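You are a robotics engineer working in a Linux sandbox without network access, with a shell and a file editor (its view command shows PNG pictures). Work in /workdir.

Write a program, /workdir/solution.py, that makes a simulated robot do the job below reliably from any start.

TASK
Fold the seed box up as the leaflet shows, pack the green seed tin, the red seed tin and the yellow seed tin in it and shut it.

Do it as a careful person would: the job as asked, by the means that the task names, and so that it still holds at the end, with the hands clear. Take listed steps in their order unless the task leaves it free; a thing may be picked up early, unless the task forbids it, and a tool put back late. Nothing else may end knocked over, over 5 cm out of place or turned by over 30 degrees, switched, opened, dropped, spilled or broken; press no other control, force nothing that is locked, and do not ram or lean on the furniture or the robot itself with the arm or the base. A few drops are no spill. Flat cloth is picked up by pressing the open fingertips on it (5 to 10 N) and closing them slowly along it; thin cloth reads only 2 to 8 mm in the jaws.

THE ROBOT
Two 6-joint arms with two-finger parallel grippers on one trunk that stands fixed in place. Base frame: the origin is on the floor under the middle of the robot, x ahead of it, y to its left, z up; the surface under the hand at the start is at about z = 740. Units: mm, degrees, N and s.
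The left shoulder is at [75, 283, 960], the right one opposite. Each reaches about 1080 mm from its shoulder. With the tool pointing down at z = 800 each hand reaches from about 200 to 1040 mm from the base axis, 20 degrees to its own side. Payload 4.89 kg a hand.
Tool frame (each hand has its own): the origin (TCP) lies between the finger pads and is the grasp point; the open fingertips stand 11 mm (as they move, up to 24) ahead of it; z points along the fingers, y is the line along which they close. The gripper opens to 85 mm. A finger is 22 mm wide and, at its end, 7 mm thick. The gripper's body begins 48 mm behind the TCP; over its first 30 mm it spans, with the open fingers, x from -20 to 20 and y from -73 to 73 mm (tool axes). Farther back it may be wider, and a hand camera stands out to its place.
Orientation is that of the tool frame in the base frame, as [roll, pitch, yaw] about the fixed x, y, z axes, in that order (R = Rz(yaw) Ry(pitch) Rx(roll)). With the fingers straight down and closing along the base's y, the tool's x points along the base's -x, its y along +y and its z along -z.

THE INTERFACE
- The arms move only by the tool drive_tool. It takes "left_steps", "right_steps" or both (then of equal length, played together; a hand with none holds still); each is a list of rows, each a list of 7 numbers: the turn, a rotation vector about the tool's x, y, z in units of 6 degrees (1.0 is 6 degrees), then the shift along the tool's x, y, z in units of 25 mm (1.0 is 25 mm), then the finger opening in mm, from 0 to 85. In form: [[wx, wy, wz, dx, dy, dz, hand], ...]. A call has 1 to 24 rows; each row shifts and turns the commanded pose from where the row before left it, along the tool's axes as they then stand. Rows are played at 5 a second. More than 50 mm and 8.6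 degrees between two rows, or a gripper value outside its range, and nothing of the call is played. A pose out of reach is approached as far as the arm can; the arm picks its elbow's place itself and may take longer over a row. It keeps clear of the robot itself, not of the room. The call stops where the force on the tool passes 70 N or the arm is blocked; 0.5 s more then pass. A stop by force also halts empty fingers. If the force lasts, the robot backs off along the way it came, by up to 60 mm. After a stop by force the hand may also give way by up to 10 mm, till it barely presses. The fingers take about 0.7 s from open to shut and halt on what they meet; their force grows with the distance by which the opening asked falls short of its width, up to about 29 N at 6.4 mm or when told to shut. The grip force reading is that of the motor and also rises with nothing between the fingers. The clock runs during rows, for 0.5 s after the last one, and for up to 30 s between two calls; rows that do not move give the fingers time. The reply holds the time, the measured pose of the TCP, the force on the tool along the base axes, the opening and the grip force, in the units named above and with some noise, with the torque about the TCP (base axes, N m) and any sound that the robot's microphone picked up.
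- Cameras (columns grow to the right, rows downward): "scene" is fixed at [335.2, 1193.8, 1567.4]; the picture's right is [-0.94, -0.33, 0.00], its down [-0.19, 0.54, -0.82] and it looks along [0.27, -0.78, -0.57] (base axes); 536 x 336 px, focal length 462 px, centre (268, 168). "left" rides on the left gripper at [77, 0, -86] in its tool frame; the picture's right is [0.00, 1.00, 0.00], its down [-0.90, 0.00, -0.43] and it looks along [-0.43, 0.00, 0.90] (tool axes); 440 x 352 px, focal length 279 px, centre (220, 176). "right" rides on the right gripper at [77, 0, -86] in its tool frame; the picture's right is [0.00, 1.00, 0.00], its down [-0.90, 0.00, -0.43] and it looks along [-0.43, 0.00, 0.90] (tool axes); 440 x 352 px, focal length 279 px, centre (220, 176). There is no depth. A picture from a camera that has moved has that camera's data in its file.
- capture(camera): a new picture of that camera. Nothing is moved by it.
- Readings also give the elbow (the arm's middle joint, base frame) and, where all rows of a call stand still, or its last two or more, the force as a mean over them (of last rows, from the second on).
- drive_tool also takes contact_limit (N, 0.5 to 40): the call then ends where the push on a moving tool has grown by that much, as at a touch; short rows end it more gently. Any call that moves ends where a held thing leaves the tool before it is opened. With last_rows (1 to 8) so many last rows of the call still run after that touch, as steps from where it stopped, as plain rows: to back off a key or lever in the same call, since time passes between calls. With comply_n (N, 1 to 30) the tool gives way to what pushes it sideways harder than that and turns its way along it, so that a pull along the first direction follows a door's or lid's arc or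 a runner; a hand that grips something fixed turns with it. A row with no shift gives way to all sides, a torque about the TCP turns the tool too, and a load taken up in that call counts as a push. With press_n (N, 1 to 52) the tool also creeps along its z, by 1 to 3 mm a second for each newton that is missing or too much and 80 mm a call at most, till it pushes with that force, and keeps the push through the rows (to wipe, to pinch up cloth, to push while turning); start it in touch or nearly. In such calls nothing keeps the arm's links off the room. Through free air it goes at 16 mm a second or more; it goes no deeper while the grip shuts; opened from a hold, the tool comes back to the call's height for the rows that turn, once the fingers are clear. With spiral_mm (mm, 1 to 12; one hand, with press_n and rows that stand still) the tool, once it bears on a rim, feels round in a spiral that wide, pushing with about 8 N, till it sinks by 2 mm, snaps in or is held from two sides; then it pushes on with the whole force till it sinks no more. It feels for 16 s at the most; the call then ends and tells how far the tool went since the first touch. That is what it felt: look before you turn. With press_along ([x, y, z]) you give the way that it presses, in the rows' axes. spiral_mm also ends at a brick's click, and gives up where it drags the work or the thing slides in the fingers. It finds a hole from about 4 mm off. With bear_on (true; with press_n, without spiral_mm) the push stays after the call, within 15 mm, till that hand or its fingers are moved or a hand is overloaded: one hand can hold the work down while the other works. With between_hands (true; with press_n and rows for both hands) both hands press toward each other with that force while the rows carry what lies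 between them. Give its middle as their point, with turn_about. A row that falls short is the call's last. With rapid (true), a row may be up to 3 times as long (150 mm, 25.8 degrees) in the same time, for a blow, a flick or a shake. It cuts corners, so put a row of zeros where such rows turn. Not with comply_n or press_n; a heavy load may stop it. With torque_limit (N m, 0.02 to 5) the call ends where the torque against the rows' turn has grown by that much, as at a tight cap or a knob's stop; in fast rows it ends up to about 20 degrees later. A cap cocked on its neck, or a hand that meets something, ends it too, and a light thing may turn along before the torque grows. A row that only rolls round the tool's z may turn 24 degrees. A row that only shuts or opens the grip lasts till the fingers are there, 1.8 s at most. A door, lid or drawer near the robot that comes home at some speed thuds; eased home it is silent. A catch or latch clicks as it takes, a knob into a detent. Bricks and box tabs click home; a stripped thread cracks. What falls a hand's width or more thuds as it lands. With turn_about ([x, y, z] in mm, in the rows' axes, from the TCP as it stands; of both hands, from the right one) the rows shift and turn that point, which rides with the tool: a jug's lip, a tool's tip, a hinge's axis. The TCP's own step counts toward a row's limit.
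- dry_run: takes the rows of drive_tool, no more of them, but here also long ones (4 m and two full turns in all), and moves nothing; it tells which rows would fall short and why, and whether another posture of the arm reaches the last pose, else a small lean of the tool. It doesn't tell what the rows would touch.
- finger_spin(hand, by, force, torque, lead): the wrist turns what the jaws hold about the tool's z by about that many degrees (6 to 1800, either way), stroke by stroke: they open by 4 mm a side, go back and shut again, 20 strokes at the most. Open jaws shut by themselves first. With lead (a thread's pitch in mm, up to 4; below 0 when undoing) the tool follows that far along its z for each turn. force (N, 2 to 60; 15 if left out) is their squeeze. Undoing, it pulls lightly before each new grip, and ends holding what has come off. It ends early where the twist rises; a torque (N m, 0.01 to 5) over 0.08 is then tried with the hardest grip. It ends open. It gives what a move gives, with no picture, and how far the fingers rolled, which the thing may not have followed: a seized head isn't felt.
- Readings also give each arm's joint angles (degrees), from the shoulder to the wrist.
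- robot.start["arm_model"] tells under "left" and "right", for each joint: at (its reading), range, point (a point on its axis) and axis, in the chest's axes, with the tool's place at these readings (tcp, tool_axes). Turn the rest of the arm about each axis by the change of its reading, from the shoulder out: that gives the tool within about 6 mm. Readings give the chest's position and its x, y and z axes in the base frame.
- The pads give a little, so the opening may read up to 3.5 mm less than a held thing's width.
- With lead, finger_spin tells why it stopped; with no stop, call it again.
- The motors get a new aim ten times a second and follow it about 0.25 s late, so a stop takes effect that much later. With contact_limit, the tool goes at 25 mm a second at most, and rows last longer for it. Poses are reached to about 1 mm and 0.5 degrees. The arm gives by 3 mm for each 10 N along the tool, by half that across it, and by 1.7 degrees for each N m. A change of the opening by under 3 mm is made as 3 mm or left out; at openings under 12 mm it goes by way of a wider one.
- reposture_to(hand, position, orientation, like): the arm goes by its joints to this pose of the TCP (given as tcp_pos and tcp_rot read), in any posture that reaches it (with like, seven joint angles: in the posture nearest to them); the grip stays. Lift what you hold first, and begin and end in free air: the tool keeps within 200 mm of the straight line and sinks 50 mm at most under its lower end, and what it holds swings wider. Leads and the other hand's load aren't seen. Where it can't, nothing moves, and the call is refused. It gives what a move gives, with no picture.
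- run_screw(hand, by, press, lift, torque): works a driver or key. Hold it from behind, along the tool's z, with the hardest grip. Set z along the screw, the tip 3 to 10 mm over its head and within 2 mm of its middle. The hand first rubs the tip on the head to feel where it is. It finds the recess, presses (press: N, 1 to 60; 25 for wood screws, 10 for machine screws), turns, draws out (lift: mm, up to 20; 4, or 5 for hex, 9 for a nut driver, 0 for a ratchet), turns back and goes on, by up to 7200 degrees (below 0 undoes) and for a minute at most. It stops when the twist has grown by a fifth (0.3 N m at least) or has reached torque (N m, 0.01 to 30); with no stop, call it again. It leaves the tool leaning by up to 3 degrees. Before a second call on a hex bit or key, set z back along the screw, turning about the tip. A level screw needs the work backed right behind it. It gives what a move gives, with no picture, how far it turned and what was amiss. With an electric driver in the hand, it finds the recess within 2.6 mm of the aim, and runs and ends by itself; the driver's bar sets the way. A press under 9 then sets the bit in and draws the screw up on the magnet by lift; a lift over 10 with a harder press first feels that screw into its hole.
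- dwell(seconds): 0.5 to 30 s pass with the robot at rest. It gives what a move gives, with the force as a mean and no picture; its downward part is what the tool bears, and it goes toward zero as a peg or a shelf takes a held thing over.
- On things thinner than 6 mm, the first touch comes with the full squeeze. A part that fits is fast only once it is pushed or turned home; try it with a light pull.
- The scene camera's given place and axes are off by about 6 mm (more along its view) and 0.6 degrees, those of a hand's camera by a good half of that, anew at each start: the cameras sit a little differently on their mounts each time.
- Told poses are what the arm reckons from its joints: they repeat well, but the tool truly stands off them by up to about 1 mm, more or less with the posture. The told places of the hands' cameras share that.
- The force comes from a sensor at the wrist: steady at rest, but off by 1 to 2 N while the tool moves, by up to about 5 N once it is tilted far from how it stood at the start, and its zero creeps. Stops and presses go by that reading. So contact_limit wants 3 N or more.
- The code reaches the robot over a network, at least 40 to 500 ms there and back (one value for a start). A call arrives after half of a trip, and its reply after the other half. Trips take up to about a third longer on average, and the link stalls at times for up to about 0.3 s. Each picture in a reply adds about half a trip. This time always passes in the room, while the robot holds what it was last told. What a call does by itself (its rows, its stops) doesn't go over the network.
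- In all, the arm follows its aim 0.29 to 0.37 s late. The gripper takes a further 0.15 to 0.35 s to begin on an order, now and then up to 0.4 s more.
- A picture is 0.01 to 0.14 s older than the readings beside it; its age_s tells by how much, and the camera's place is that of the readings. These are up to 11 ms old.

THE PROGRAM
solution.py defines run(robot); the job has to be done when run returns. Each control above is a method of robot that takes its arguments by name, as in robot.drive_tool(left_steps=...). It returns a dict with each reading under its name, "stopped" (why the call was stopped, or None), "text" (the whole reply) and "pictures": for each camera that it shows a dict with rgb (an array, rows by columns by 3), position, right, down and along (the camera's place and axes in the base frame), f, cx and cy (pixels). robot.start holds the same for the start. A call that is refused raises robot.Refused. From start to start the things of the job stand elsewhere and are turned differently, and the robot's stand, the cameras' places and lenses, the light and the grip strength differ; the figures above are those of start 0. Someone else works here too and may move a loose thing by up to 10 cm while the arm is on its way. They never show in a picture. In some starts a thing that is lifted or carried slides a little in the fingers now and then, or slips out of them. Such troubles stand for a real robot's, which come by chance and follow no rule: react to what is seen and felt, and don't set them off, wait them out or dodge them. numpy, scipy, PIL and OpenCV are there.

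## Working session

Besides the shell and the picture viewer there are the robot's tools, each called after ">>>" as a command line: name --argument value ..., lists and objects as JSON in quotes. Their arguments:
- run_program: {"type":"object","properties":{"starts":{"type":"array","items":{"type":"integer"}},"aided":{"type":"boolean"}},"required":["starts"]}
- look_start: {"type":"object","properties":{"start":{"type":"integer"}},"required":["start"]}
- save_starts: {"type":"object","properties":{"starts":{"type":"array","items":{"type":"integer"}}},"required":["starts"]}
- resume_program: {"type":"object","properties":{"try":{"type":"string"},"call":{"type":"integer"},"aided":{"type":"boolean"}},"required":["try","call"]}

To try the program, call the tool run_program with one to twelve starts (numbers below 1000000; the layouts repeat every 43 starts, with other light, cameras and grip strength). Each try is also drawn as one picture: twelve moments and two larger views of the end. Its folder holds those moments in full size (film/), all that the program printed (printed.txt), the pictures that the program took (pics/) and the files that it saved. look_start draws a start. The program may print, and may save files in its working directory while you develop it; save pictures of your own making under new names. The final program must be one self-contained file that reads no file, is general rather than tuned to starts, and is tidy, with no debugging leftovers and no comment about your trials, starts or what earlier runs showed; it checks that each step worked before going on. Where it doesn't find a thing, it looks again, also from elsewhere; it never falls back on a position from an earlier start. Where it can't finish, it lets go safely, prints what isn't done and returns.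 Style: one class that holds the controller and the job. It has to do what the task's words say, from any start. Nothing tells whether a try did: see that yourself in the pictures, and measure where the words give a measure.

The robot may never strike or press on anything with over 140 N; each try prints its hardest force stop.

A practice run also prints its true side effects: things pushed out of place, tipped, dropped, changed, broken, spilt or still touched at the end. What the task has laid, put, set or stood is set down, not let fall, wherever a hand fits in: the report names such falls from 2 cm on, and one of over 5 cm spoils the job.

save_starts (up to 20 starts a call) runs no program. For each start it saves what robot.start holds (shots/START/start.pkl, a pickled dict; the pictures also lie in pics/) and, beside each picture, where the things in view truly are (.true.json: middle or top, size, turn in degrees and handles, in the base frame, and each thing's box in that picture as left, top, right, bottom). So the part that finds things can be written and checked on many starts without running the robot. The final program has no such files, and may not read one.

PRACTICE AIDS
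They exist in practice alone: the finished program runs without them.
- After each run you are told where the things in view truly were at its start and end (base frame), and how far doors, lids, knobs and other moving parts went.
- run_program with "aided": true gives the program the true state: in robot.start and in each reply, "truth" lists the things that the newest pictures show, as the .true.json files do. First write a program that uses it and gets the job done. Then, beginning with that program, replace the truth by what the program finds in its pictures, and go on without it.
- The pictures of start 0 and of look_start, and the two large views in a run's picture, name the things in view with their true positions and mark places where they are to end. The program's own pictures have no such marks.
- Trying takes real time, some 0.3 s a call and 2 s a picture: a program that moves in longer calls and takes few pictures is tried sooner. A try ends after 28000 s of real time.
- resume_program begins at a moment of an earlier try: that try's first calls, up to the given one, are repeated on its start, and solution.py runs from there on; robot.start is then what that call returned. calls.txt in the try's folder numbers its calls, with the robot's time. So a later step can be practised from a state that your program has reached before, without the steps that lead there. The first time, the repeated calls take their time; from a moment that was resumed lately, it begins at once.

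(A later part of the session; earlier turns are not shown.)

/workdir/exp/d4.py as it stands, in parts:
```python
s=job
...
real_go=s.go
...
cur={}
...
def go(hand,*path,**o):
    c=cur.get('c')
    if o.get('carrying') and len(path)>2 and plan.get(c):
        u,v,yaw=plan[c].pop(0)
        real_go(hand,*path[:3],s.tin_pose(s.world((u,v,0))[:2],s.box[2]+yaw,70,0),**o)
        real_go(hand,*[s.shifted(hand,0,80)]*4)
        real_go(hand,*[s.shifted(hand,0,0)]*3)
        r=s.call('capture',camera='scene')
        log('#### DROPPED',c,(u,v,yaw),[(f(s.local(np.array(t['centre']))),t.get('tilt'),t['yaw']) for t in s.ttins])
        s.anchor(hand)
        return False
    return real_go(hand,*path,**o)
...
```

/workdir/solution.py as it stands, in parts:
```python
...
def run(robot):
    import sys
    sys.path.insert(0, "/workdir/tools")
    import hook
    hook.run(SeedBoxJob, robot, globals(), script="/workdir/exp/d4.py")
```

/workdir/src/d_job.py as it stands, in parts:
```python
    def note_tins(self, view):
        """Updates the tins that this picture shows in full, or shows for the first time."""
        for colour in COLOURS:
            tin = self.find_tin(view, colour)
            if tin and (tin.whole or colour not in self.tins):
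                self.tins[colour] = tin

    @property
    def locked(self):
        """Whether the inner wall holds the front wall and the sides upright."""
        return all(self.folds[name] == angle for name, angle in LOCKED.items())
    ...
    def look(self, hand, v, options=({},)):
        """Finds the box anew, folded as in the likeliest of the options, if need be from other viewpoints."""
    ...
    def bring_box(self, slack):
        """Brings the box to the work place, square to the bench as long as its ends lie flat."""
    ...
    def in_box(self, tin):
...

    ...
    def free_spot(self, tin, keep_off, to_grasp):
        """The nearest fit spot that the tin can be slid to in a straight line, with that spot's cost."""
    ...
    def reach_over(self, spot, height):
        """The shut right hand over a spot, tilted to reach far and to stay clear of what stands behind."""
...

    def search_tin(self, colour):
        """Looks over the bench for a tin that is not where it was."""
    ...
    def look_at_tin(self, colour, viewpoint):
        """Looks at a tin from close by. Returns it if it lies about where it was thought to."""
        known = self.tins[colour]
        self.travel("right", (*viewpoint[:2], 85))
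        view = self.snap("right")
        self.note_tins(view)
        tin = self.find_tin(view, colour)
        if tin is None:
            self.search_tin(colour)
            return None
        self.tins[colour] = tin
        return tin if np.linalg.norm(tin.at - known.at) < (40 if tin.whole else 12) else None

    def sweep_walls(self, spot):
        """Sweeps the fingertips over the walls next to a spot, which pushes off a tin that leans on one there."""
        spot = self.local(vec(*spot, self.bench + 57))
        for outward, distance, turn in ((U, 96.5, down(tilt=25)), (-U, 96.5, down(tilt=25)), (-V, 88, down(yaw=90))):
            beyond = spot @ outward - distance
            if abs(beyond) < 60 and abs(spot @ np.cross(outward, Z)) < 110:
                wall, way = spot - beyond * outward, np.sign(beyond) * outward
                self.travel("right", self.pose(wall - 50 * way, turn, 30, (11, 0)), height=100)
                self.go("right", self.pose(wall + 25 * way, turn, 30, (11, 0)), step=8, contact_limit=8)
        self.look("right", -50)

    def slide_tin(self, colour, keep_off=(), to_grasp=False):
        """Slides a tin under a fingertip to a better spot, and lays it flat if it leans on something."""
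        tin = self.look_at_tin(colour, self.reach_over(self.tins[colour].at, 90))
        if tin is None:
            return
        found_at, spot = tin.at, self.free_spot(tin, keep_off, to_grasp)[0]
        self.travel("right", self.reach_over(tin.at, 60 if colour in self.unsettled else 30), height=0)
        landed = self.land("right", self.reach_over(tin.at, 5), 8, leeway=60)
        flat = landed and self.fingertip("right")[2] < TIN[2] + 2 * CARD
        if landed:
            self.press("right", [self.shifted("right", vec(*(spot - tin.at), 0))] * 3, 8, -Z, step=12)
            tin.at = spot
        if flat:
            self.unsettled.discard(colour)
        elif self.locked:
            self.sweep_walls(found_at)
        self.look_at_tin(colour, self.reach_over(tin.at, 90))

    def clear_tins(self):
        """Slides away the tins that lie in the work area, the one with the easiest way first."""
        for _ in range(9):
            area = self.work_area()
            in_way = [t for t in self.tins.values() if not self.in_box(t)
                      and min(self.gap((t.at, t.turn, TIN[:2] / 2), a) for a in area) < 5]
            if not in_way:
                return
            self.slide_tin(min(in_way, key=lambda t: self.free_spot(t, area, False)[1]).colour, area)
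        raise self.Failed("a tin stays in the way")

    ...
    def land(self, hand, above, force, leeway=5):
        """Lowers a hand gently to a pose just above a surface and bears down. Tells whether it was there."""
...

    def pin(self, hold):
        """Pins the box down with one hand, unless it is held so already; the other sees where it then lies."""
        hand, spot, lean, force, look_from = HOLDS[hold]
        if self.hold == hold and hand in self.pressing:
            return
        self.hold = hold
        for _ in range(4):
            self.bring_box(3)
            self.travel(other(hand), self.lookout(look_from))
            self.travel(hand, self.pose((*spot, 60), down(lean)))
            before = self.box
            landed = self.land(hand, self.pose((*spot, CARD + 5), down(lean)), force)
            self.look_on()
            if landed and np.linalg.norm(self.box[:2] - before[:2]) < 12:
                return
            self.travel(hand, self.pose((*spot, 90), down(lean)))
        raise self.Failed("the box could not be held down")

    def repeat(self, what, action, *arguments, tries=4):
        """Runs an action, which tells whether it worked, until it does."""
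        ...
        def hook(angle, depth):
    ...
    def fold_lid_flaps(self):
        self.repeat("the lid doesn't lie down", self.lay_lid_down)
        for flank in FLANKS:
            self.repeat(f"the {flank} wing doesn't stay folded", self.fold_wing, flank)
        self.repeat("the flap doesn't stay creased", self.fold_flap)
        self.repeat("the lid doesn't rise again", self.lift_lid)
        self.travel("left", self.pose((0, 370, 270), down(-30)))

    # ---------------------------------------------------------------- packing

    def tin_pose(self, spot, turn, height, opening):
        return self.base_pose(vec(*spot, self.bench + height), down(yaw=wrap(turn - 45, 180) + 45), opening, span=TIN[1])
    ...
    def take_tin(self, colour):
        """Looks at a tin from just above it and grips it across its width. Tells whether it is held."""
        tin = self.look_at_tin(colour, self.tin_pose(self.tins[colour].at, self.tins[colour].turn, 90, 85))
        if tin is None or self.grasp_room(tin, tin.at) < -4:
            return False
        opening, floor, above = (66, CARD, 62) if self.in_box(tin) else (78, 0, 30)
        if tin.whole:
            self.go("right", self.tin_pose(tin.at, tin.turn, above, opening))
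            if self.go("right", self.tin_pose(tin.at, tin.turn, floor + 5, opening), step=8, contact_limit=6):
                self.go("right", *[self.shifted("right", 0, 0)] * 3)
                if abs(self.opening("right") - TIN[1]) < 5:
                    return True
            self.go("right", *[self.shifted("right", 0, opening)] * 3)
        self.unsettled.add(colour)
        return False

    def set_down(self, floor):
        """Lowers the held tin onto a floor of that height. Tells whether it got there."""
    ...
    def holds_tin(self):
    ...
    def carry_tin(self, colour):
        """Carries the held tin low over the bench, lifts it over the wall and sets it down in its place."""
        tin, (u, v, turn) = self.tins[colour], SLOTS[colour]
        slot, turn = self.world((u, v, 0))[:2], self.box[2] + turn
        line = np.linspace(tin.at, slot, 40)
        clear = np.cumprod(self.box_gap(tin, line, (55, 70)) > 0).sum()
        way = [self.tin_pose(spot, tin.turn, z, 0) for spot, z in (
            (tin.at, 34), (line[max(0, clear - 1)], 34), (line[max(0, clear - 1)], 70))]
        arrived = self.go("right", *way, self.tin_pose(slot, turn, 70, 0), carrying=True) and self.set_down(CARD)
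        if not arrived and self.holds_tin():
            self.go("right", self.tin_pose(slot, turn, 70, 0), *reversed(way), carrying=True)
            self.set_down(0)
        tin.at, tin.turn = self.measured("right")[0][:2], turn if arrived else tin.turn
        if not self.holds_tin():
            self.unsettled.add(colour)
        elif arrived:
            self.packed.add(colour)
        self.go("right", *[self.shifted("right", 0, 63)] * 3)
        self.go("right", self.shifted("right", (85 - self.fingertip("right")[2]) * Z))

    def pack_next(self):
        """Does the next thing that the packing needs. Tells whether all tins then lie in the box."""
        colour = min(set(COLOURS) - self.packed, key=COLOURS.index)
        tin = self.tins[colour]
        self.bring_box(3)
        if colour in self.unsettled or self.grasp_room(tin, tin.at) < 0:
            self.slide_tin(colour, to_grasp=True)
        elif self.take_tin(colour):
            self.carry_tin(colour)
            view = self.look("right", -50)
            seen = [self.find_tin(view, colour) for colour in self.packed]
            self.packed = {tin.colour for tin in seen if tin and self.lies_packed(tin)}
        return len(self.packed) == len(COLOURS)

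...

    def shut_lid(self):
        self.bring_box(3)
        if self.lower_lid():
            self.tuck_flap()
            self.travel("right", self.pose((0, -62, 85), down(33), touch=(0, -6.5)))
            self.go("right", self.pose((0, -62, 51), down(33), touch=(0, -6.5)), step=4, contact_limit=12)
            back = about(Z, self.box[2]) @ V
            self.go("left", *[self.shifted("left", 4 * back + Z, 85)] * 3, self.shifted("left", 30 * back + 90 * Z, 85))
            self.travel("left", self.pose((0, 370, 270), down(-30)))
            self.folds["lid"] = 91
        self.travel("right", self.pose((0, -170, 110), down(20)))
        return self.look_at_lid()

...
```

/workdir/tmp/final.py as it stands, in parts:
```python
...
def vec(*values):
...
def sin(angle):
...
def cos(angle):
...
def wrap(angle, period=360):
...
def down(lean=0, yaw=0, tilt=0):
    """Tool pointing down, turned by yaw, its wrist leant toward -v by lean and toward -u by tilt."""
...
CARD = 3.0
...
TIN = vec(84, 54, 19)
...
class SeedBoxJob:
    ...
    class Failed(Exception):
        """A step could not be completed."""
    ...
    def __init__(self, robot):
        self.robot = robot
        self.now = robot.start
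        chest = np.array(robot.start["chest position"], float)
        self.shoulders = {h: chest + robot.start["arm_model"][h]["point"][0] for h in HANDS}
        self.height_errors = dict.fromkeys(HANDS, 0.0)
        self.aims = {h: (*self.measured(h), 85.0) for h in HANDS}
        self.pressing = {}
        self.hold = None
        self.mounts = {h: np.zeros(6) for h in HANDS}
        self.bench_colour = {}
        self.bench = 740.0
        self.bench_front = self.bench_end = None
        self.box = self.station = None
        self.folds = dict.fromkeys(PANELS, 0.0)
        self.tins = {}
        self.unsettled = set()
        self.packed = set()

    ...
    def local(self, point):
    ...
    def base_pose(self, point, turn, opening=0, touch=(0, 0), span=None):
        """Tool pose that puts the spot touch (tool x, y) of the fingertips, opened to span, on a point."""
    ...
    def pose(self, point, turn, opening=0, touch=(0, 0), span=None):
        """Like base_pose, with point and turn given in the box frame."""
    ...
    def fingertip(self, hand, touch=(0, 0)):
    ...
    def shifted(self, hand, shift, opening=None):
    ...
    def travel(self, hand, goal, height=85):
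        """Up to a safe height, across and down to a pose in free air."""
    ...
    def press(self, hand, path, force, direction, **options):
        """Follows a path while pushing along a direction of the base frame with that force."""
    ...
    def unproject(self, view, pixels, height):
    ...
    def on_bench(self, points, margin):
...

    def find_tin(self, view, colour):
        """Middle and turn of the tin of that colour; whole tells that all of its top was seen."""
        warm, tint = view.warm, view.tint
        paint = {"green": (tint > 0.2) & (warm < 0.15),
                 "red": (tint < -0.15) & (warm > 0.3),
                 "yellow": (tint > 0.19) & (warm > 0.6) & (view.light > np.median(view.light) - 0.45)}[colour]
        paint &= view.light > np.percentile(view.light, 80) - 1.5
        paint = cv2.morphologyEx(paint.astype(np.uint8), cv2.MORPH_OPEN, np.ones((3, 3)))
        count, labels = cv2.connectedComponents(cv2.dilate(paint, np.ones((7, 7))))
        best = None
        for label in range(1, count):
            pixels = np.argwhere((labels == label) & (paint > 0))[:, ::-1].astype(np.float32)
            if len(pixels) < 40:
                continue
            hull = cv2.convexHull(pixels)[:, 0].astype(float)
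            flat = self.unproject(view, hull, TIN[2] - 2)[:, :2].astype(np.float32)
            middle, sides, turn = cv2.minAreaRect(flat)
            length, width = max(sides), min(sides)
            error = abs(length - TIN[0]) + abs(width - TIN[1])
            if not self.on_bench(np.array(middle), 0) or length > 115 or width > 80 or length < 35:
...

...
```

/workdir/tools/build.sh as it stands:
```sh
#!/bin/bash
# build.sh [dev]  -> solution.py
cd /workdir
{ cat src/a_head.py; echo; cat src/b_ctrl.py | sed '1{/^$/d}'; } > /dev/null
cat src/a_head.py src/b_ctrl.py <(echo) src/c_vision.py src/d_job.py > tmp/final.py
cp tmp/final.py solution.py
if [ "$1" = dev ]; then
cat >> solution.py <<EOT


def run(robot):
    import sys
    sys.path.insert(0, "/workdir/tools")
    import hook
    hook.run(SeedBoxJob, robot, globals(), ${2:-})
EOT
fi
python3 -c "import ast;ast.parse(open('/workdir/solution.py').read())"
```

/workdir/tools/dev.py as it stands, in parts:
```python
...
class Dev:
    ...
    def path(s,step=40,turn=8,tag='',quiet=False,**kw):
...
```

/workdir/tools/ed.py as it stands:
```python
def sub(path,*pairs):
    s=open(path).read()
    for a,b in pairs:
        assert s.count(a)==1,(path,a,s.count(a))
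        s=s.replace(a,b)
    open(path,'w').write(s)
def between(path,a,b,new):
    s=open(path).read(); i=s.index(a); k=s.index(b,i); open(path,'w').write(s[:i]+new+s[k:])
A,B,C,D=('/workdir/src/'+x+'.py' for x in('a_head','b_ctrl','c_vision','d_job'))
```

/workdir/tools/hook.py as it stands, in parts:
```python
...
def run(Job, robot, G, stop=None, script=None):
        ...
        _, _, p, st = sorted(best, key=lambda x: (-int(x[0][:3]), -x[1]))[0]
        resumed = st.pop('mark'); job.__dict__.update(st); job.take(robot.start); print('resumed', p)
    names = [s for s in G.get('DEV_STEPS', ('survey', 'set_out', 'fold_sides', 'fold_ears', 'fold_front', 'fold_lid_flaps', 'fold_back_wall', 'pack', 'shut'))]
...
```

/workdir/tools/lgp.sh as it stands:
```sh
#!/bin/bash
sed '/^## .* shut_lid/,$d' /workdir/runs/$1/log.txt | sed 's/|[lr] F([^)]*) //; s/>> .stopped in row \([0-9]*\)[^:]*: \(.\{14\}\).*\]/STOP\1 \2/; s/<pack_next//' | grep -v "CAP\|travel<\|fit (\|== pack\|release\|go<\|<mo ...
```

View /workdir/runs/048_start62/film.png

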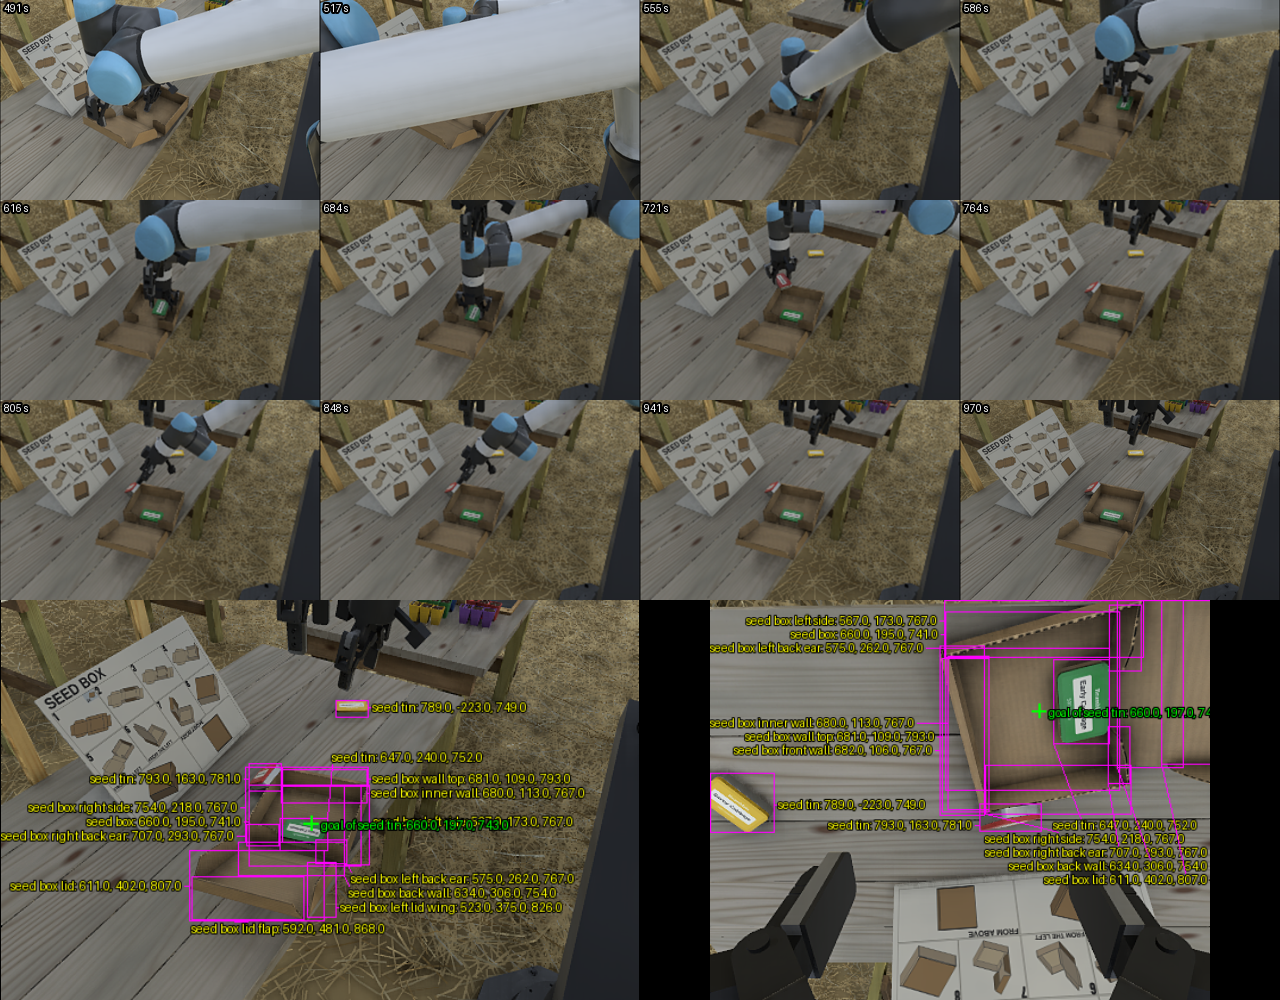

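```bash
cd /workdir && grep -n "DROPPED" runs/048_start62/log.txt; sed -n '/DROPPED green (90/,+22p' runs/048_start62/log.txt | cut -c1-220; echo ......; sed -n '/DROPPED red/,+50p' runs/048_start62/log.txt | cut -c1-200
```

```text
17:#### DROPPED green (90, -10, 5) [('(75.2,-10.2,41.0)', 51, -1.0), ('(188,-296,9.0)', 0, -120.0), ('(145,-410,9.0)', 0, 34.0)]
22:#### DROPPED green (-90, -10, 175) [('(23.6,-201,12.0)', 0, 100.0), ('(188,-296,9.0)', 0, -120.0), ('(145,-410,9.0)', 0, 34.0)]
192:#### DROPPED red (85, -78, 135) [('(-1.1,48.2,12.0)', 0, 14.0), ('(102,-61.0,63.0)', 0, 148.0), ('(28.7,-435,9.0)', 0, 34.0)]
#### DROPPED green (90, -10, 5) [('(75.2,-10.2,41.0)', 51, -1.0), ('(188,-296,9.0)', 0, -120.0), ('(145,-410,9.0)', 0, 34.0)]
245 522 carry_tin<pack_next |r24 (6.0,-148,36.0) w0.0 e(27.1,-40.9,-8.6) >> 'stopped in row 21 (right hand): the hel ['stopped in row 21 (right hand): the held thing left the tool; the commanded pose is now the measured 
246 524 carry_tin<pack_next |r4 (6.0,-147,47.2) w80.4 
247 526 carry_tin<pack_next |r3 (6.0,-147,36.0) w0.0 
248 526 carry_tin<pack_next CAP scene 
#### DROPPED green (-90, -10, 175) [('(23.6,-201,12.0)', 0, 100.0), ('(188,-296,9.0)', 0, -120.0), ('(145,-410,9.0)', 0, 34.0)]
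249 529 set_down<carry_tin conta=6 |r7 (5.9,-147,3.0) w0.0 
250 531 carry_tin<pack_next |r3 (5.9,-147,9.2) w63.6 
251 532 carry_tin<pack_next |r2 (5.5,-148,84.7) w63.6 
252 535 travel<look |r13 (-40.3,-50.3,226) w85.2 
253 535 look<pack_next CAP right 
      tin green (677,-13.0) -80 (87.4,58.3) whole err(2.9,-2.0) 2
      fit (672,181,6.9) m40 s0.27 err(-25.8,146,-6.2) BW=29 F=50 NW=92 NBE=101 FW=94 FBE=100
      fit (698,33.1,13.0) m219 s1.00 err(0.2,-1.7,-0.1) BW=30 F=48 NW=92 NBE=101 FW=92 FBE=99
   == pack_next() -> False
## 253 pack_next real 54s
254 538 travel<drag_box |r10 (-120,-209,279) w85.2 
255 544 travel<drag_box |l20 (0.3,40.4,61.8) w0.0 
256 547 land<drag_box conta=6 |l7 (-0.2,40.1,8.0) w0.0 
257 548 press<bear_down press=12 |l6 (-1.2,41.0,1.5) w0.0 e(-1.1,0.5,-4.5) F(1.3,-0.4,11.5) 
258 548 drag_box<bring_box CAP right 
      fit (697,33.5,13.1) m138 s0.99 err(-1.2,-1.5,-0.0) BW=32 F=48 NW=92 NBE=101 FW=92 FBE=99
259 551 press<drag_box press=12 |l6 (-0.2,88.9,1.6) w0.0 e(1.2,-2.4,6.1) F(0.9,-5.5,11.6) BW=30 BOX(691.0,70.5,13.2)
......
#### DROPPED red (85, -78, 135) [('(-1.1,48.2,12.0)', 0, 14.0), ('(102,-61.0,63.0)', 0, 148.0), ('(28.7,-435,9.0)', 0, 34.0)]
379 728 carry_tin<pack_next |r3 (85.8,-78.0,77.2) w62.7 
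380 729 carry_tin<pack_next |r1 (84.8,-78.5,79.3) w62.7 e(-1.0,-0.7,-5.7) 
381 731 travel<look |r7 (-41.2,-49.8,220) w84.8 e(-1.2,-0.1,-4.7) 
382 731 look<pack_next CAP right 
      tin green (648,242) 14 (87.7,57.6) whole err(1.3,1.6) 0
      fit (659,193,13.5) m94 s0.95 err(-1.1,-2.0,0.1) BW=27 F=48 NW=92 NBE=101 FW=90 FBE=103
      tin green (648,242) 14 (87.7,57.6) whole err(1.3,1.6) 0
   == pack_next() -> False
## 382 pack_next real 306s
383 734 travel<look_at_tin |r5 (49.9,-85.6,115) w84.8 
384 734 look_at_tin<slide_tin CAP right 
385 736 travel<search_tin |r7 (-60.7,-77.9,290) w84.8 
386 736 search_tin<look_at_tin CAP right 
      tin red (819,172) -75 (85.2,13.1) part err(26.3,8.6) -51
   == pack_next() -> False
## 386 pack_next real 311s
387 738 travel<look_at_tin |r8 (91.2,-69.8,102) w84.8 
388 738 look_at_tin<slide_tin CAP right 
389 740 travel<search_tin |r8 (-62.1,-77.2,290) w84.8 
390 740 search_tin<look_at_tin CAP right 
      tin red (820,171) -76 (84.8,12.6) part err(26.9,8.0) -52
   == pack_next() -> False
## 390 pack_next real 316s
391 743 travel<look_at_tin |r8 (90.9,-71.7,101) w84.8 
392 743 look_at_tin<slide_tin CAP right 
393 746 travel<search_tin |r8 (-61.5,-78.2,291) w84.8 
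394 746 search_tin<look_at_tin CAP right 
      tin red (819,172) -75 (84.6,12.9) part err(26.2,8.9) -51
   == pack_next() -> False
## 394 pack_next real 321s
395 748 travel<look_at_tin |r8 (90.9,-69.7,101) w84.8 
396 748 look_at_tin<slide_tin CAP right 
397 750 travel<search_tin |r8 (-61.5,-78.6,290) w84.8 
398 750 search_tin<look_at_tin CAP right 
      tin red (820,171) -76 (86.4,12.5) part err(26.7,8.4) -52
   == pack_next() -> False
## 398 pack_next real 326s
399 753 travel<look_at_tin |r8 (91.0,-70.3,102) w84.8 
400 753 look_at_tin<slide_tin CAP right 
401 755 travel<search_tin |r8 (-60.9,-78.4,290) w84.8 
402 755 search_tin<look_at_tin CAP right 
      tin red (820,171) -75 (84.7,13.3) part err(26.6,7.8) -51
   == pack_next() -> False
## 402 pack_next real 331s
403 757 travel<look_at_tin |r8 (89.4,-70.2,101) w84.8 e(-1.9,0.6,-1.0) 
404 757 look_at_tin<slide_tin CAP right 
405 760 travel<search_tin |r8 (-61.0,-77.4,291) w84.8 
406 760 search_tin<look_at_tin CAP right 
      tin red (820,171) -75 (85.2,12.8) part err(26.5,7.7) -51
   == pack_next() -> False
```

```bash
cd /workdir && python3 - <<'E'
import sys; sys.path.insert(0,'tools')
from ed import *
sub(D, ('''            if tin:
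                self.tins[colour] = tin
                return
        raise self.Failed(f"the {colour} tin was not found")
''','''            if tin:
                return tin
        raise self.Failed(f"the {colour} tin was not found")
'''),
('''        tin = self.find_tin(view, colour)
        if tin is None:
            self.search_tin(colour)
            return None
        self.tins[colour] = tin
''','''        tin = self.tins[colour] = self.find_tin(view, colour) or self.search_tin(colour)
'''),
('''        self.travel("right", self.reach_over(tin.at, 60 if colour in self.unsettled else 30), height=0)
''','''        self.travel("right", self.reach_over(tin.at, 75 if colour in self.unsettled else 30), height=80)
'''),
('''        landed = self.land("right", self.reach_over(tin.at, 5), 8, leeway=60)
''','''        landed = self.land("right", self.reach_over(tin.at, 5), 8, leeway=70)
'''),
('''            self.go("right", self.tin_pose(tin.at, tin.turn, above, opening))
''','''            self.travel("right", self.tin_pose(tin.at, tin.turn, above, opening))
'''),
('''(line[max(0, clear - 1)], 70))]
        arrived = self.go("right", *way, self.tin_pose(slot, turn, 70, 0), carrying=True) and self.set_down(CARD)
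        if not arrived and self.holds_tin():
            self.go("right", self.tin_pose(slot, turn, 70, 0), *reversed(way), carrying=True)
''','''(line[max(0, clear - 1)], 80))]
        above = self.tin_pose(slot, turn, 80, 0)
        arrived = self.go("right", *way, above, carrying=True) and self.set_down(CARD)
        if not arrived and self.holds_tin():
            self.go("right", above, *reversed(way), carrying=True)
'''),
('''        self.go("right", self.shifted("right", (85 - self.fingertip("right")[2]) * Z))
''','''        self.go("right", self.shifted("right", (95 - self.fingertip("right")[2]) * Z))
'''),
('''        self.repeat("the lid doesn't rise again", self.lift_lid)
        self.travel("left", self.pose((0, 370, 270), down(-30)))
''','''        self.repeat("the lid doesn't rise again", self.lift_lid)
        self.park_left()

    def park_left(self):
        self.travel("left", self.pose((0, 370, 270), down(-30)))
'''),
('''        tin = self.tins[colour]
        self.bring_box(3)
        if colour in''','''        self.bring_box(3)
        self.park_left()
        tin = self.tins[colour]
        if colour in'''),
('''    def shut_lid(self):
        self.bring_box(3)
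''','''    def shut_lid(self):
        self.bring_box(3)
        self.park_left()
'''),
('''            self.travel("left", self.pose((0, 370, 270), down(-30)))
            self.folds["lid"] = 91
''','''            self.park_left()
            self.folds["lid"] = 91
'''))
sub('/workdir/exp/d4.py',('''        real_go(hand,*[s.shifted(hand,0,0)]*3)
''','''        real_go(hand,s.shifted(hand,40*Z))
        real_go(hand,*[s.shifted(hand,0,0)]*3)
'''),("yaw,70,0)","yaw,72,0)"))
E
grep -n "def take_tin" -A16 src/d_job.py; tools/build.sh dev 'script="/workdir/exp/d4.py"'
```

```text
595:    def take_tin(self, colour):
596-        """Looks at a tin from just above it and grips it across its width. Tells whether it is held."""
597-        tin = self.look_at_tin(colour, self.tin_pose(self.tins[colour].at, self.tins[colour].turn, 90, 85))
598-        if tin is None or self.grasp_room(tin, tin.at) < -4:
599-            return False
600-        opening, floor, above = (66, CARD, 62) if self.in_box(tin) else (78, 0, 30)
601-        if tin.whole:
602-            self.travel("right", self.tin_pose(tin.at, tin.turn, above, opening))
603-            if self.go("right", self.tin_pose(tin.at, tin.turn, floor + 5, opening), step=8, contact_limit=6):
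604-                self.go("right", *[self.shifted("right", 0, 0)] * 3)
605-                if abs(self.opening("right") - TIN[1]) < 5:
606-                    return True
607-            self.go("right", *[self.shifted("right", 0, opening)] * 3)
608-        self.unsettled.add(colour)
609-        return False
610-
611-    def set_down(self, floor):
```

>>> resume_program --try "045_start62" --call 232 --aided true

```text
start 62: the program ran to its end; ended at 758 s after 179 calls; force stops 0; side effects: seed tin was let fall 3 cm into its place; picture: runs/049_start62/film.png
truly, at the start (base frame, mm): seed box middle [713.0, 176.0, 741.0], turned -4.0 degrees; seed tin middle [684.0, -119.0, 749.0], turned 108.0 degrees; seed box inside top [713.0, 177.0, 743.0], turned -4.0 degrees; seed tin middle [836.0, -110.0, 749.0], turned -120.0 degrees; seed tin middle [789.0, -223.0, 749.0], turned 34.0 degrees; seed box left back ear middle [599.0, 300.0, 741.0], turned to 0.0 degrees (shut 90.0, open 0.0); seed box left side middle [591.0, 183.0, 741.0], turned to 0.0 degrees (shut 90.0, open 0.0); seed box back wall middle [721.0, 293.0, 741.0], turned to -0.0 degrees (shut 90.0, open 0.0); seed box left lid wing middle [616.0, 415.0, 741.0], turned to 0.0 degrees (shut 90.0, open 0.0); seed box lid middle [728.0, 404.0, 741.0], turned to 0.0 degrees (shut 90.0, open 0.0); seed box left front ear middle [584.0, 66.0, 741.0], turned to -0.0 degrees (shut 90.0, open 0.0); seed box right back ear middle [842.0, 284.0, 741.0], turned to 0.0 degrees (shut 90.0, open 0.0); seed box front wall middle [706.0, 59.0, 741.0], turned to -0.0 degrees (shut 90.0, open 0.0); seed box inner wall middle [702.0, 1.0, 741.0], turned to -0.0 degrees (shut 90.0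, open 0.0); seed box right side middle [835.0, 168.0, 741.0], turned to 0.0 degrees (shut 90.0, open 0.0); seed box wall top middle [704.0, 30.0, 741.0], turned to -0.0 degrees (shut 90.0, open 0.0)
truly, at the end (base frame, mm): seed box middle [663.0, 174.0, 741.0], turned -17.0 degrees; seed tin middle [643.0, 159.0, 752.0], turned 164.0 degrees; seed box inside top [664.0, 175.0, 743.0], turned -17.0 degrees; seed tin middle [836.0, -110.0, 749.0], turned -120.0 degrees; seed tin middle [789.0, -223.0, 749.0], turned 34.0 degrees; seed box lid flap middle [750.0, 457.0, 863.0], turned to 49.3 degrees (shut 90.0, open 0.0); seed box lid middle [726.0, 378.0, 804.0], turned to -2.2 degrees (shut 90.0, open 0.0); seed box right lid wing middle [812.0, 346.0, 824.0], turned to 92.1 degrees (shut 90.0, open 0.0); seed box left lid wing middle [636.0, 400.0, 824.0], turned to 89.8 degrees (shut 90.0, open 0.0); seed box back wall middle [697.0, 283.0, 754.0], turned to 28.6 degrees (shut 90.0, open 0.0); seed box right back ear middle [754.0, 235.0, 767.0], turned to 97.4 degrees (shut 90.0, open 0.0); seed box left back ear middle [623.0, 274.0, 767.0], turned to 97.6 degrees (shut 90.0, open 0.0); seed box wall top middle [638.0, 89.0, 793.0], turned to 87.5 degrees (shut 90.0, open 0.0); seed box front wall middle [637.0, 86.0, 767.0], turned to 89.4 degrees (shut 90.0, open 0.0)
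truly, parts that move: seed box left back ear turns from 90 (shut) to 0 (open) degrees: 0 at the start, 0 to 98.1 on the way, 97.6 at the end; seed box left side turns from 90 (shut) to 0 (open) degrees: 0 at the start, 0 to 90.2 on the way, 90.2 at the end; seed box back wall turns from 90 (shut) to 0 (open) degrees: -0 at the start, -0 to 35.2 on the way, 28.6 at the end; seed box left lid wing turns from 90 (shut) to 0 (open) degrees: 0 at the start, 0 to 89.9 on the way, 89.8 at the end; seed box lid turns from 90 (shut) to 0 (open) degrees: 0 at the start, -2.3 to 0 on the way, -2.2 at the end; seed box left front ear turns from 90 (shut) to 0 (open) degrees: -0 at the start, -0 to -0 on the way, -0 at the end; seed box right back ear turns from 90 (shut) to 0 (open) degrees: 0 at the start, 0 to 98 on the way, 97.4 at the end; seed box front wall turns from 90 (shut) to 0 (open) degrees: -0 at the start, -0 to 89.5 on the way, 89.4 at the end
resumed /workdir/runs/045_start62/s232_pack.pkl
failed the green tin was not found
```

```bash
cd /workdir; tools/lgp.sh 049_start62 | grep -v "^## " | cut -c1-170 | head -150
```

```text
      tin green (684,-116) -72 (83.5,56.9) whole err(-0.3,2.8) 0
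      tin green (685,-119) -72 (85.5,55.9) whole err(0.8,-0.2) 0
240 508 take_tin conta=6 |r4 (38.0,-309,11.2) w78.0 
241 510 take_tin |r3 (38.0,-309,4.7) w54.1 
242 515 carry_tin |r21 (89.2,-9.2,71.9) w54.1 
243 517 carry_tin |r4 (89.9,-10.3,79.0) w80.8 
244 518 carry_tin |r1 (89.7,-10.0,119) w80.8 
245 520 carry_tin |r3 (89.6,-10.3,108) w0.0 
#### DROPPED green (90, -10, 5) [('(79.6,-17.8,43.0)', 59, -1.0), ('(189,-296,9.0)', 0, -120.0), ('(145,-410,9.0)', 0, 34.0)]
247 522 carry_tin |r3 (89.6,-10.3,114) w62.7 
248 523 carry_tin |r1 (89.7,-10.3,95.1) w62.7 
      tin green (753,181) 6 (107,65.2) part err(18.4,9.7) 7
256 534 land<slide_tin conta=6 |r9 (79.7,-16.3,58.1) w0.0 e(-15.8,-7.2,34.6) STOP5 the forc ['sto  BOX(667.3,191.2,0.5)
257 536 press<bear_down press=8 |r6 (78.8,-16.3,55.3) w0.0 F(-3.7,1.6,7.5) 
258 540 press<slide_tin press=8 |r18 (88.6,-198,22.6) w0.0 e(-0.9,-0.0,-28.9) F(-2.2,4.6,9.4) BW=31 BOX(687.3,64.7,-12.5)
261 547 sweep_walls<slide_tin conta=8 |r10 (131,-8.3,62.2) w29.9 
      tin green (736,32.6) -12 (88.0,58.1) whole err(2.3,-1.4) 1
      tin green (735,35.2) -12 (86.4,56.9) whole err(0.7,1.2) 1
268 562 land<drag_box conta=6 |l7 (0.3,40.0,8.2) w0.0 
269 564 press<bear_down press=12 |l6 (-1.2,40.1,1.7) w0.0 e(-0.9,0.3,-4.3) F(-1.8,-1.2,13.5) 
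271 566 press<drag_box press=12 |l6 (-20.7,83.8,1.5) w0.0 e(2.1,-2.5,6.5) F(0.3,-5.2,10.9)  BOX(679.8,100.3,-14.5)
273 568 press<drag_box press=12 |l6 (-30.4,95.2,1.6) w0.0 e(1.9,-2.4,5.9) F(0.4,-4.2,11.1)  BOX(672.0,137.1,-15.7)
275 571 press<drag_box press=12 |l6 (-39.5,106,1.5) w0.0 e(1.9,-1.8,5.8) F(1.3,-4.7,11.9) BW=29 L=-2 BOX(664.1,173.7,-17.1)
      tin green (708,131) -17 (87.0,57.5) whole err(0.8,-2.1) -0
      tin green (709,134) -17 (86.4,57.3) whole err(1.9,0.7) 0
284 587 land<slide_tin conta=6 |r9 (55.8,-24.6,24.2) w0.0 
285 589 press<bear_down press=8 |r6 (55.5,-24.6,22.7) w0.0 F(-0.1,0.7,8.1) 
286 590 press<slide_tin press=8 |r5 (23.0,-18.9,22.6) w0.0 e(1.9,0.2,3.9) F(2.1,-0.9,8.0) 
      tin green (680,148) -17 (88.0,57.0) whole err(3.1,0.4) -0
      tin green (679,147) -17 (87.1,57.1) whole err(1.9,-0.8) -0
294 601 take_tin conta=6 |r7 (23.7,-20.4,10.8) w66.5 
295 603 take_tin |r3 (23.3,-20.2,8.2) w54.1 
296 605 carry_tin |r7 (-89.2,-10.3,71.7) w54.1 
297 607 carry_tin |r4 (-89.5,-10.2,79.4) w80.8 
298 608 carry_tin |r1 (-89.5,-10.2,119) w80.8 
299 610 carry_tin |r3 (-89.6,-10.2,108) w0.0 
#### DROPPED green (-90, -10, 175) [('(-61.9,-12.5,45.0)', 88, -23.0), ('(250,-219,9.0)', 0, -120.0)]
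301 612 carry_tin |r3 (-89.6,-10.2,114) w63.6 
302 613 carry_tin |r1 (-89.3,-9.9,95.7) w63.6 
      tin green (653,182) 59 (82.9,17.0) part err(52.8,2.3) 82
      tin green (630,193) 61 (94.9,15.9) part err(30.0,13.0) 84
      tin green (640,186) 58 (90.1,19.1) part err(40.4,6.2) 81
      tin green (635,190) 60 (91.9,17.3) part err(35.3,10.2) 83
315 626 land<slide_tin conta=6 |r9 (-34.3,6.3,49.3) w0.0 e(-2.9,-0.8,25.3) STOP8 the forc ['sto 
316 628 press<bear_down press=8 |r6 (-35.1,5.4,48.9) w0.0 e(-0.7,-0.3,1.6) F(1.2,0.9,6.9) 
317 630 press<slide_tin press=8 |r3 (-31.5,5.4,48.3) w0.0 e(-0.3,0.1,3.2) F(0.1,-0.4,8.6) 
      tin green (635,189) 61 (91.0,19.0) part err(35.9,9.9) 83
      tin green (635,188) 60 (92.2,20.0) part err(36.0,9.3) 82
326 641 land<slide_tin conta=6 |r9 (-34.1,4.7,48.4) w0.0 e(-2.8,-0.8,24.4) STOP8 the forc ['sto 
327 643 press<bear_down press=8 |r6 (-34.1,4.6,48.0) w0.0 e(0.2,0.2,1.6) F(1.0,0.5,8.4) 
328 644 press<slide_tin press=8 |r3 (-30.8,5.3,47.8) w0.0 e(0.3,-0.1,4.2) F(-0.1,-0.4,8.1) 
      tin green (635,189) 61 (90.9,19.3) part err(36.3,10.4) 82
      tin green (636,189) 62 (89.1,18.0) part err(36.5,10.4) 83
337 656 land<slide_tin conta=6 |r9 (-34.4,4.6,48.3) w0.0 e(-3.6,-1.9,24.3) STOP7 the forc ['sto 
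338 658 press<bear_down press=8 |r6 (-34.5,4.8,48.0) w0.0 e(0.3,0.4,1.7) F(1.1,0.0,8.5) 
339 660 press<slide_tin press=8 |r3 (-31.1,4.7,47.9) w0.0 e(0.6,0.4,4.2) F(-0.3,-0.1,8.6) 
      tin green (635,189) 62 (91.4,19.1) part err(36.4,9.9) 82
      tin green (635,189) 61 (90.9,19.1) part err(35.8,9.6) 81
348 671 land<slide_tin conta=6 |r9 (-34.1,5.1,47.9) w0.0 e(-2.7,-0.9,23.9) STOP8 the forc ['sto 
349 673 press<bear_down press=8 |r6 (-33.3,4.3,45.6) w0.0 F(2.0,0.7,8.0) 
350 674 press<slide_tin press=8 |r3 (-31.0,4.8,42.5) w0.0 F(1.1,0.0,7.7) 
      tin green (634,189) 63 (90.9,19.7) part err(36.0,10.3) 82
      tin green (636,190) 64 (88.5,18.2) part err(38.1,10.8) 83
359 687 land<slide_tin conta=6 |r9 (-31.6,6.6,41.7) w0.0 e(-1.5,-1.1,17.7) STOP9 the forc ['sto 
360 688 press<bear_down press=8 |r6 (-31.9,6.5,41.3) w0.0 e(-0.1,0.1,1.6) F(1.7,0.5,8.0) 
361 690 press<slide_tin press=8 |r3 (-33.3,5.0,41.5) w0.0 e(0.5,0.5,4.5) F(1.7,2.1,7.4) 
      tin green (632,187) 64 (89.2,19.3) part err(35.9,9.3) 82
      tin green (632,187) 64 (89.4,19.3) part err(35.8,9.4) 82
370 702 land<slide_tin conta=6 |r9 (-35.2,4.6,41.4) w0.0 e(-0.9,0.2,17.5) STOP9 the forc ['sto 
371 704 press<bear_down press=8 |r6 (-36.0,4.1,41.0) w0.0 e(-0.7,-0.1,1.6) F(1.2,1.4,8.5) 
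372 705 press<slide_tin press=8 |r3 (-33.8,5.6,38.2) w0.0 e(-0.4,0.1,1.9) F(0.5,1.3,4.9) 
      tin green (631,186) 67 (86.7,17.4) part err(36.7,9.2) 84
      tin green (629,187) 66 (87.3,17.3) part err(34.9,9.9) 83
381 717 land<slide_tin conta=6 |r9 (-39.0,2.0,47.2) w0.0 e(-2.7,-0.7,23.2) STOP8 the forc ['sto 
382 719 press<bear_down press=8 |r6 (-39.4,0.6,41.8) w0.0 e(-0.5,-1.1,-3.4) F(1.7,0.7,7.9) 
383 720 press<slide_tin press=8 |r3 (-35.2,4.0,41.6) w0.0 e(0.1,0.4,4.1) F(0.2,0.2,8.1) 
      tin green (626,187) 67 (88.2,19.2) part err(35.0,10.2) 82
      tin green (627,187) 69 (85.4,17.4) part err(35.7,10.1) 84
392 733 land<slide_tin conta=6 |r9 (-38.8,2.5,39.3) w0.0 e(-0.1,-0.2,15.3) STOP9 the forc ['sto 
393 735 press<bear_down press=8 |r6 (-39.6,2.4,38.6) w0.0 F(1.0,2.3,6.8) 
394 736 press<slide_tin press=8 |r3 (-33.0,5.1,30.9) w0.0 e(-0.7,-0.3,-3.9) 
397 744 sweep_walls<slide_tin conta=8 |r10 (-61.7,3.5,61.4) w29.9 
```

```bash
cd /workdir && sed -n '/^397 /,$p' runs/049_start62/log.txt | cut -c1-170; ls runs/049_start62/pics | tail -12; python3 - <<'E'
from PIL import Image
import glob
f=sorted(glob.glob('/workdir/runs/049_start62/pics/*right.png'))[-8:]
ims=[Image.open(x).convert('RGB') for x in f]
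W,H=ims[0].size
m=Image.new('RGB',(W*4,H*2))
for i,im in enumerate(ims): m.paste(im,((i%4)*W,(i//4)*H))
m.save('/workdir/tmp/m.png'); print(f)
E
```

```text
397 744 sweep_walls<slide_tin conta=8 |r10 (-61.7,3.5,61.4) w29.9 
398 745 travel<look |r6 (-40.0,-49.7,225) w85.2 
399 745 look<sweep_walls CAP right 
      fit (662,172,-16.9) m126 s1.00 err(-0.9,-1.4,0.1) BW=28 F=49 NW=92 NBE=101 FW=93 FBE=95
400 748 travel<look_at_tin |r7 (-42.8,-2.6,120) w85.2 
401 748 look_at_tin<slide_tin CAP right 
402 750 travel<search_tin |r6 (-16.7,-99,291) w85.2 
403 750 search_tin<look_at_tin CAP right 
404 752 travel<search_tin |r8 (50.7,-353,291) w85.2 
405 752 search_tin<look_at_tin CAP right 
406 754 travel<search_tin |r5 (81.8,-218,290) w85.2 
407 754 search_tin<look_at_tin CAP right 
408 756 travel<search_tin |r8 (57.9,-477,289) w85.2 
409 756 search_tin<look_at_tin CAP right 
410 758 travel<search_tin |r5 (169,-400,290) w85.2 
411 758 search_tin<look_at_tin CAP right 
453_right.json
453_right.png
455_right.json
455_right.png
458_right.json
458_right.png
460_right.json
460_right.png
462_right.json
462_right.png
464_right.json
464_right.png
['/workdir/runs/049_start62/pics/442_right.png', '/workdir/runs/049_start62/pics/451_right.png', '/workdir/runs/049_start62/pics/453_right.png', '/workdir/runs/049_start62/pics/455_right.png', '/workdir/runs/049_start62/pics/458_right.png', '/workdir/runs/049_start62/pics/460_right.png', '/workdir/runs/049_start62/pics/462_right.png', '/workdir/runs/049_start62/pics/464_right.png']
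```

View /workdir/tmp/m.png

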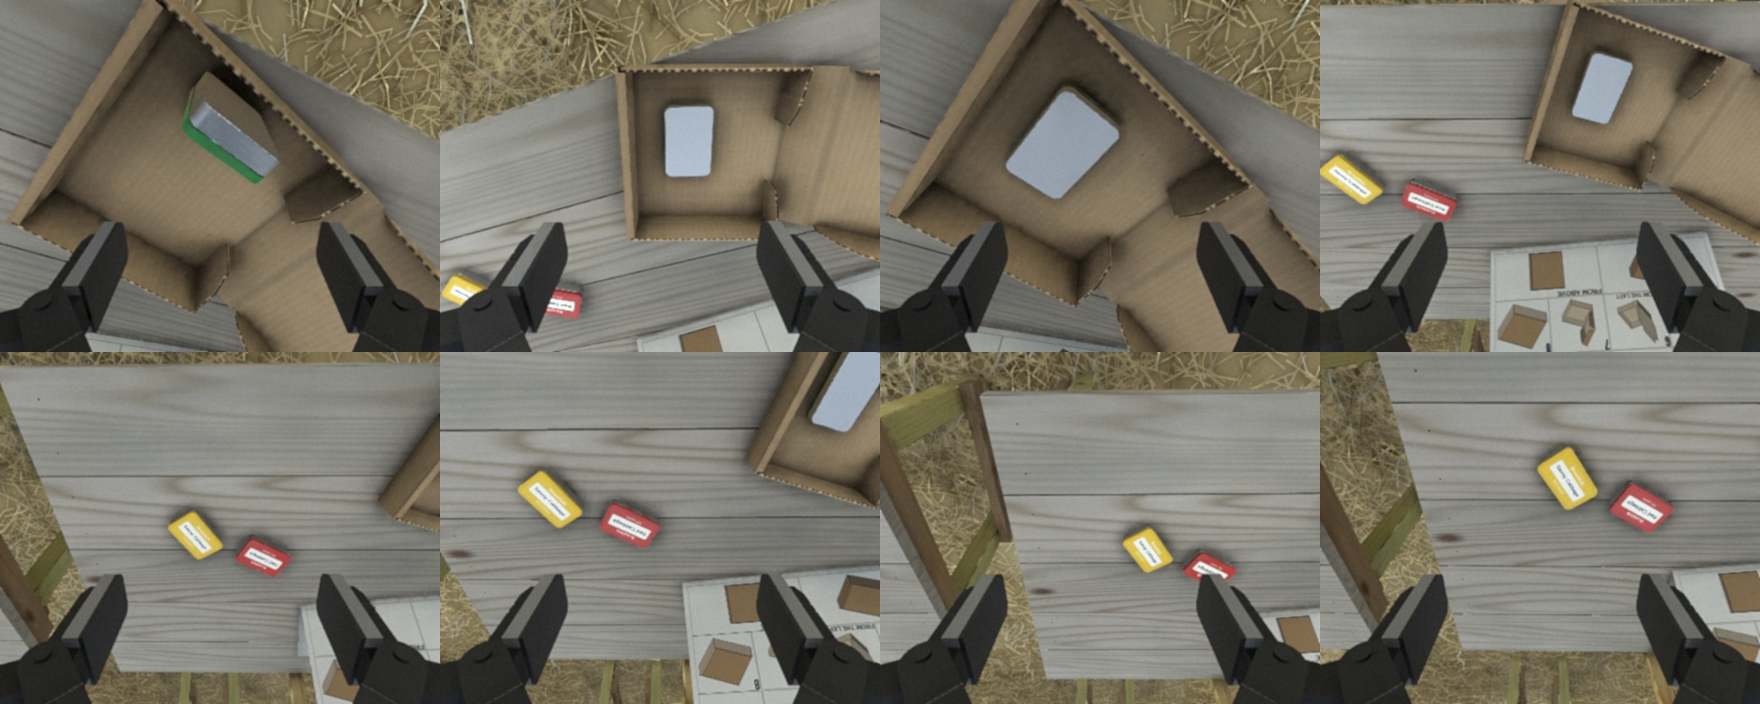

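```bash
cd /workdir && python3 - <<'E'
import sys; sys.path.insert(0,'tools')
from ed import *
s=open(C).read()
i=s.index('    def find_tin(self, view, colour):')
s=s[:i]+'''    def tin_shapes(self, view, mask, colour):
        """Middle and turn of each patch of the mask that could be a tin; whole tells that all of its face shows."""
        mask = mask & (view.light > np.percentile(view.light, 80) - 1.5)
        mask = cv2.morphologyEx(mask.astype(np.uint8), cv2.MORPH_OPEN, np.ones((3, 3)))
        count, labels = cv2.connectedComponents(cv2.dilate(mask, np.ones((7, 7))))
        for label in range(1, count):
            pixels = np.argwhere((labels == label) & (mask > 0))[:, ::-1].astype(np.float32)
            if len(pixels) < 40:
                continue
            hull = cv2.convexHull(pixels)[:, 0].astype(float)
            flat = self.unproject(view, hull, TIN[2] - 2)[:, :2].astype(np.float32)
            middle, sides, turn = cv2.minAreaRect(flat)
            size = vec(max(sides), min(sides))
            if self.on_bench(np.array(middle), 0) and 35 < size[0] < 115 and size[1] < 80:
                yield SimpleNamespace(colour=colour, at=np.array(middle), size=size,
                                      turn=wrap(turn + 90 * (sides[1] > sides[0]), 180),
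                                      whole=bool((abs(size - TIN[:2]) < (7, 8)).all()))

    def find_tin(self, view, colour):
        """The tin with a lid of that colour; one that has fallen may also show its bare bottom."""
        warm, tint = view.warm, view.tint
        paint = {"green": (tint > 0.2) & (warm < 0.15),
                 "red": (tint < -0.15) & (warm > 0.3),
                 "yellow": (tint > 0.19) & (warm > 0.6) & (view.light > np.median(view.light) - 0.45)}[colour]
        shapes = list(self.tin_shapes(view, paint, colour))
        if colour in self.fallen:
            shapes += [shape for shape in self.tin_shapes(view, (warm < -0.09) & view.clear, colour) if shape.whole]
        return min(shapes, key=lambda shape: abs(shape.size - TIN[:2]).sum(), default=None)
'''
open(C,'w').write(s)
sub(B,('''        self.unsettled = set()
''','''        self.fallen = set()
        self.unsettled = set()
''')) if 'self.unsettled = set()' in open(B).read() else sub(A,('''        self.unsettled = set()
''','''        self.fallen = set()
        self.unsettled = set()
'''))
between(D,'    def sweep_walls(self, spot):','    def clear_tins(self):','''    def sweep_walls(self, spot):
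        """Sweeps the fingertips over the walls next to a spot, which pushes off a tin that leans on one there."""
        spot = self.local(vec(*spot, self.bench + 57))
        for outward, distance, turn in ((U, 96.5, down(tilt=25)), (-U, 96.5, down(tilt=25)), (-V, 88, down(yaw=90))):
            beyond = spot @ outward - distance
            if abs(beyond) < 55 and abs(spot @ np.cross(outward, Z)) < 110:
                wall, way = spot - beyond * outward, np.sign(beyond) * outward
                self.travel("right", self.pose(wall - 45 * way, turn, 30, (11, 0)), height=100)
                self.go("right", self.pose(wall + 25 * way, turn, 30, (11, 0)), step=8, contact_limit=8)

    def slide_tin(self, colour, keep_off=(), to_grasp=False):
        """Slides a tin under a fingertip to a better spot. One that stands or leans is drawn over crosswise."""
        at, unsettled = self.tins[colour].at, colour in self.unsettled
        overhead = self.base_pose(vec(at[0], at[1] - 22, self.bench + 200), down(25, -90))
        tin = self.look_at_tin(colour, overhead if unsettled else self.reach_over(at, 90))
        if tin is None:
            return
        tcp, turn, _ = touching = self.reach_over(tin.at, 5)
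        self.travel("right", (tcp + (85 if unsettled else 25) * Z, turn, 0))
        landed = self.land("right", touching, 8, leeway=80)
        if landed and self.fingertip("right")[2] < TIN[2] + 2 * CARD:
            spot = self.free_spot(tin, keep_off, to_grasp)[0]
            self.press("right", [self.shifted("right", vec(*(spot - tin.at), 0))] * 3, 8, -Z, step=12)
            self.unsettled.discard(colour)
            tin.at = spot
            self.look_at_tin(colour, self.reach_over(spot, 90))
            return
        self.unsettled.add(colour)
        if landed:
            across = vec(-sin(tin.turn), cos(tin.turn), 0)
            away = np.sign(across[:2] @ (tin.at - self.box[:2])) * (-1 if self.in_box(tin) else 1)
            self.press("right", [self.shifted("right", 40 * away * across)] * 3, 8, -Z, step=12)
        if self.locked:
            self.sweep_walls(tin.at)
            self.look("right", -50)

''')
sub(D,('''        if not self.holds_tin():
            self.unsettled.add(colour)
''','''        if not self.holds_tin():
            self.fallen.add(colour)
            self.unsettled.add(colour)
'''))
sub('/workdir/tools/hook.py',("job.__dict__.update(st);","job.__dict__.update(st);"))
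E
grep -n "\.error\|\.size" src/*.py tools/hook.py tools/mock.py; tools/build.sh dev 'script="/workdir/exp/d4.py"'; cat exp/plan.txt
```

```text
src/c_vision.py:279:        return min(shapes, key=lambda shape: abs(shape.size - TIN[:2]).sum(), default=None)
tools/hook.py:76:                log(f"      tin {colour} {f(t.at)} {t.turn:.0f} {f(t.size)} {'whole' if t.whole else 'part'}" + (f" err{f(t.at - near['centre'][:2])} {(t.turn - near['yaw'] + 90) % 180 - 90:.0f}" if near else ''))
{0:{"green":[(90,-10,5),(-90,-10,175),(103,-20,20),(-103,-20,160)],"red":[(85,-78,135),(-85,-78,45)],"yellow":[(88,-25,0)]}}
```

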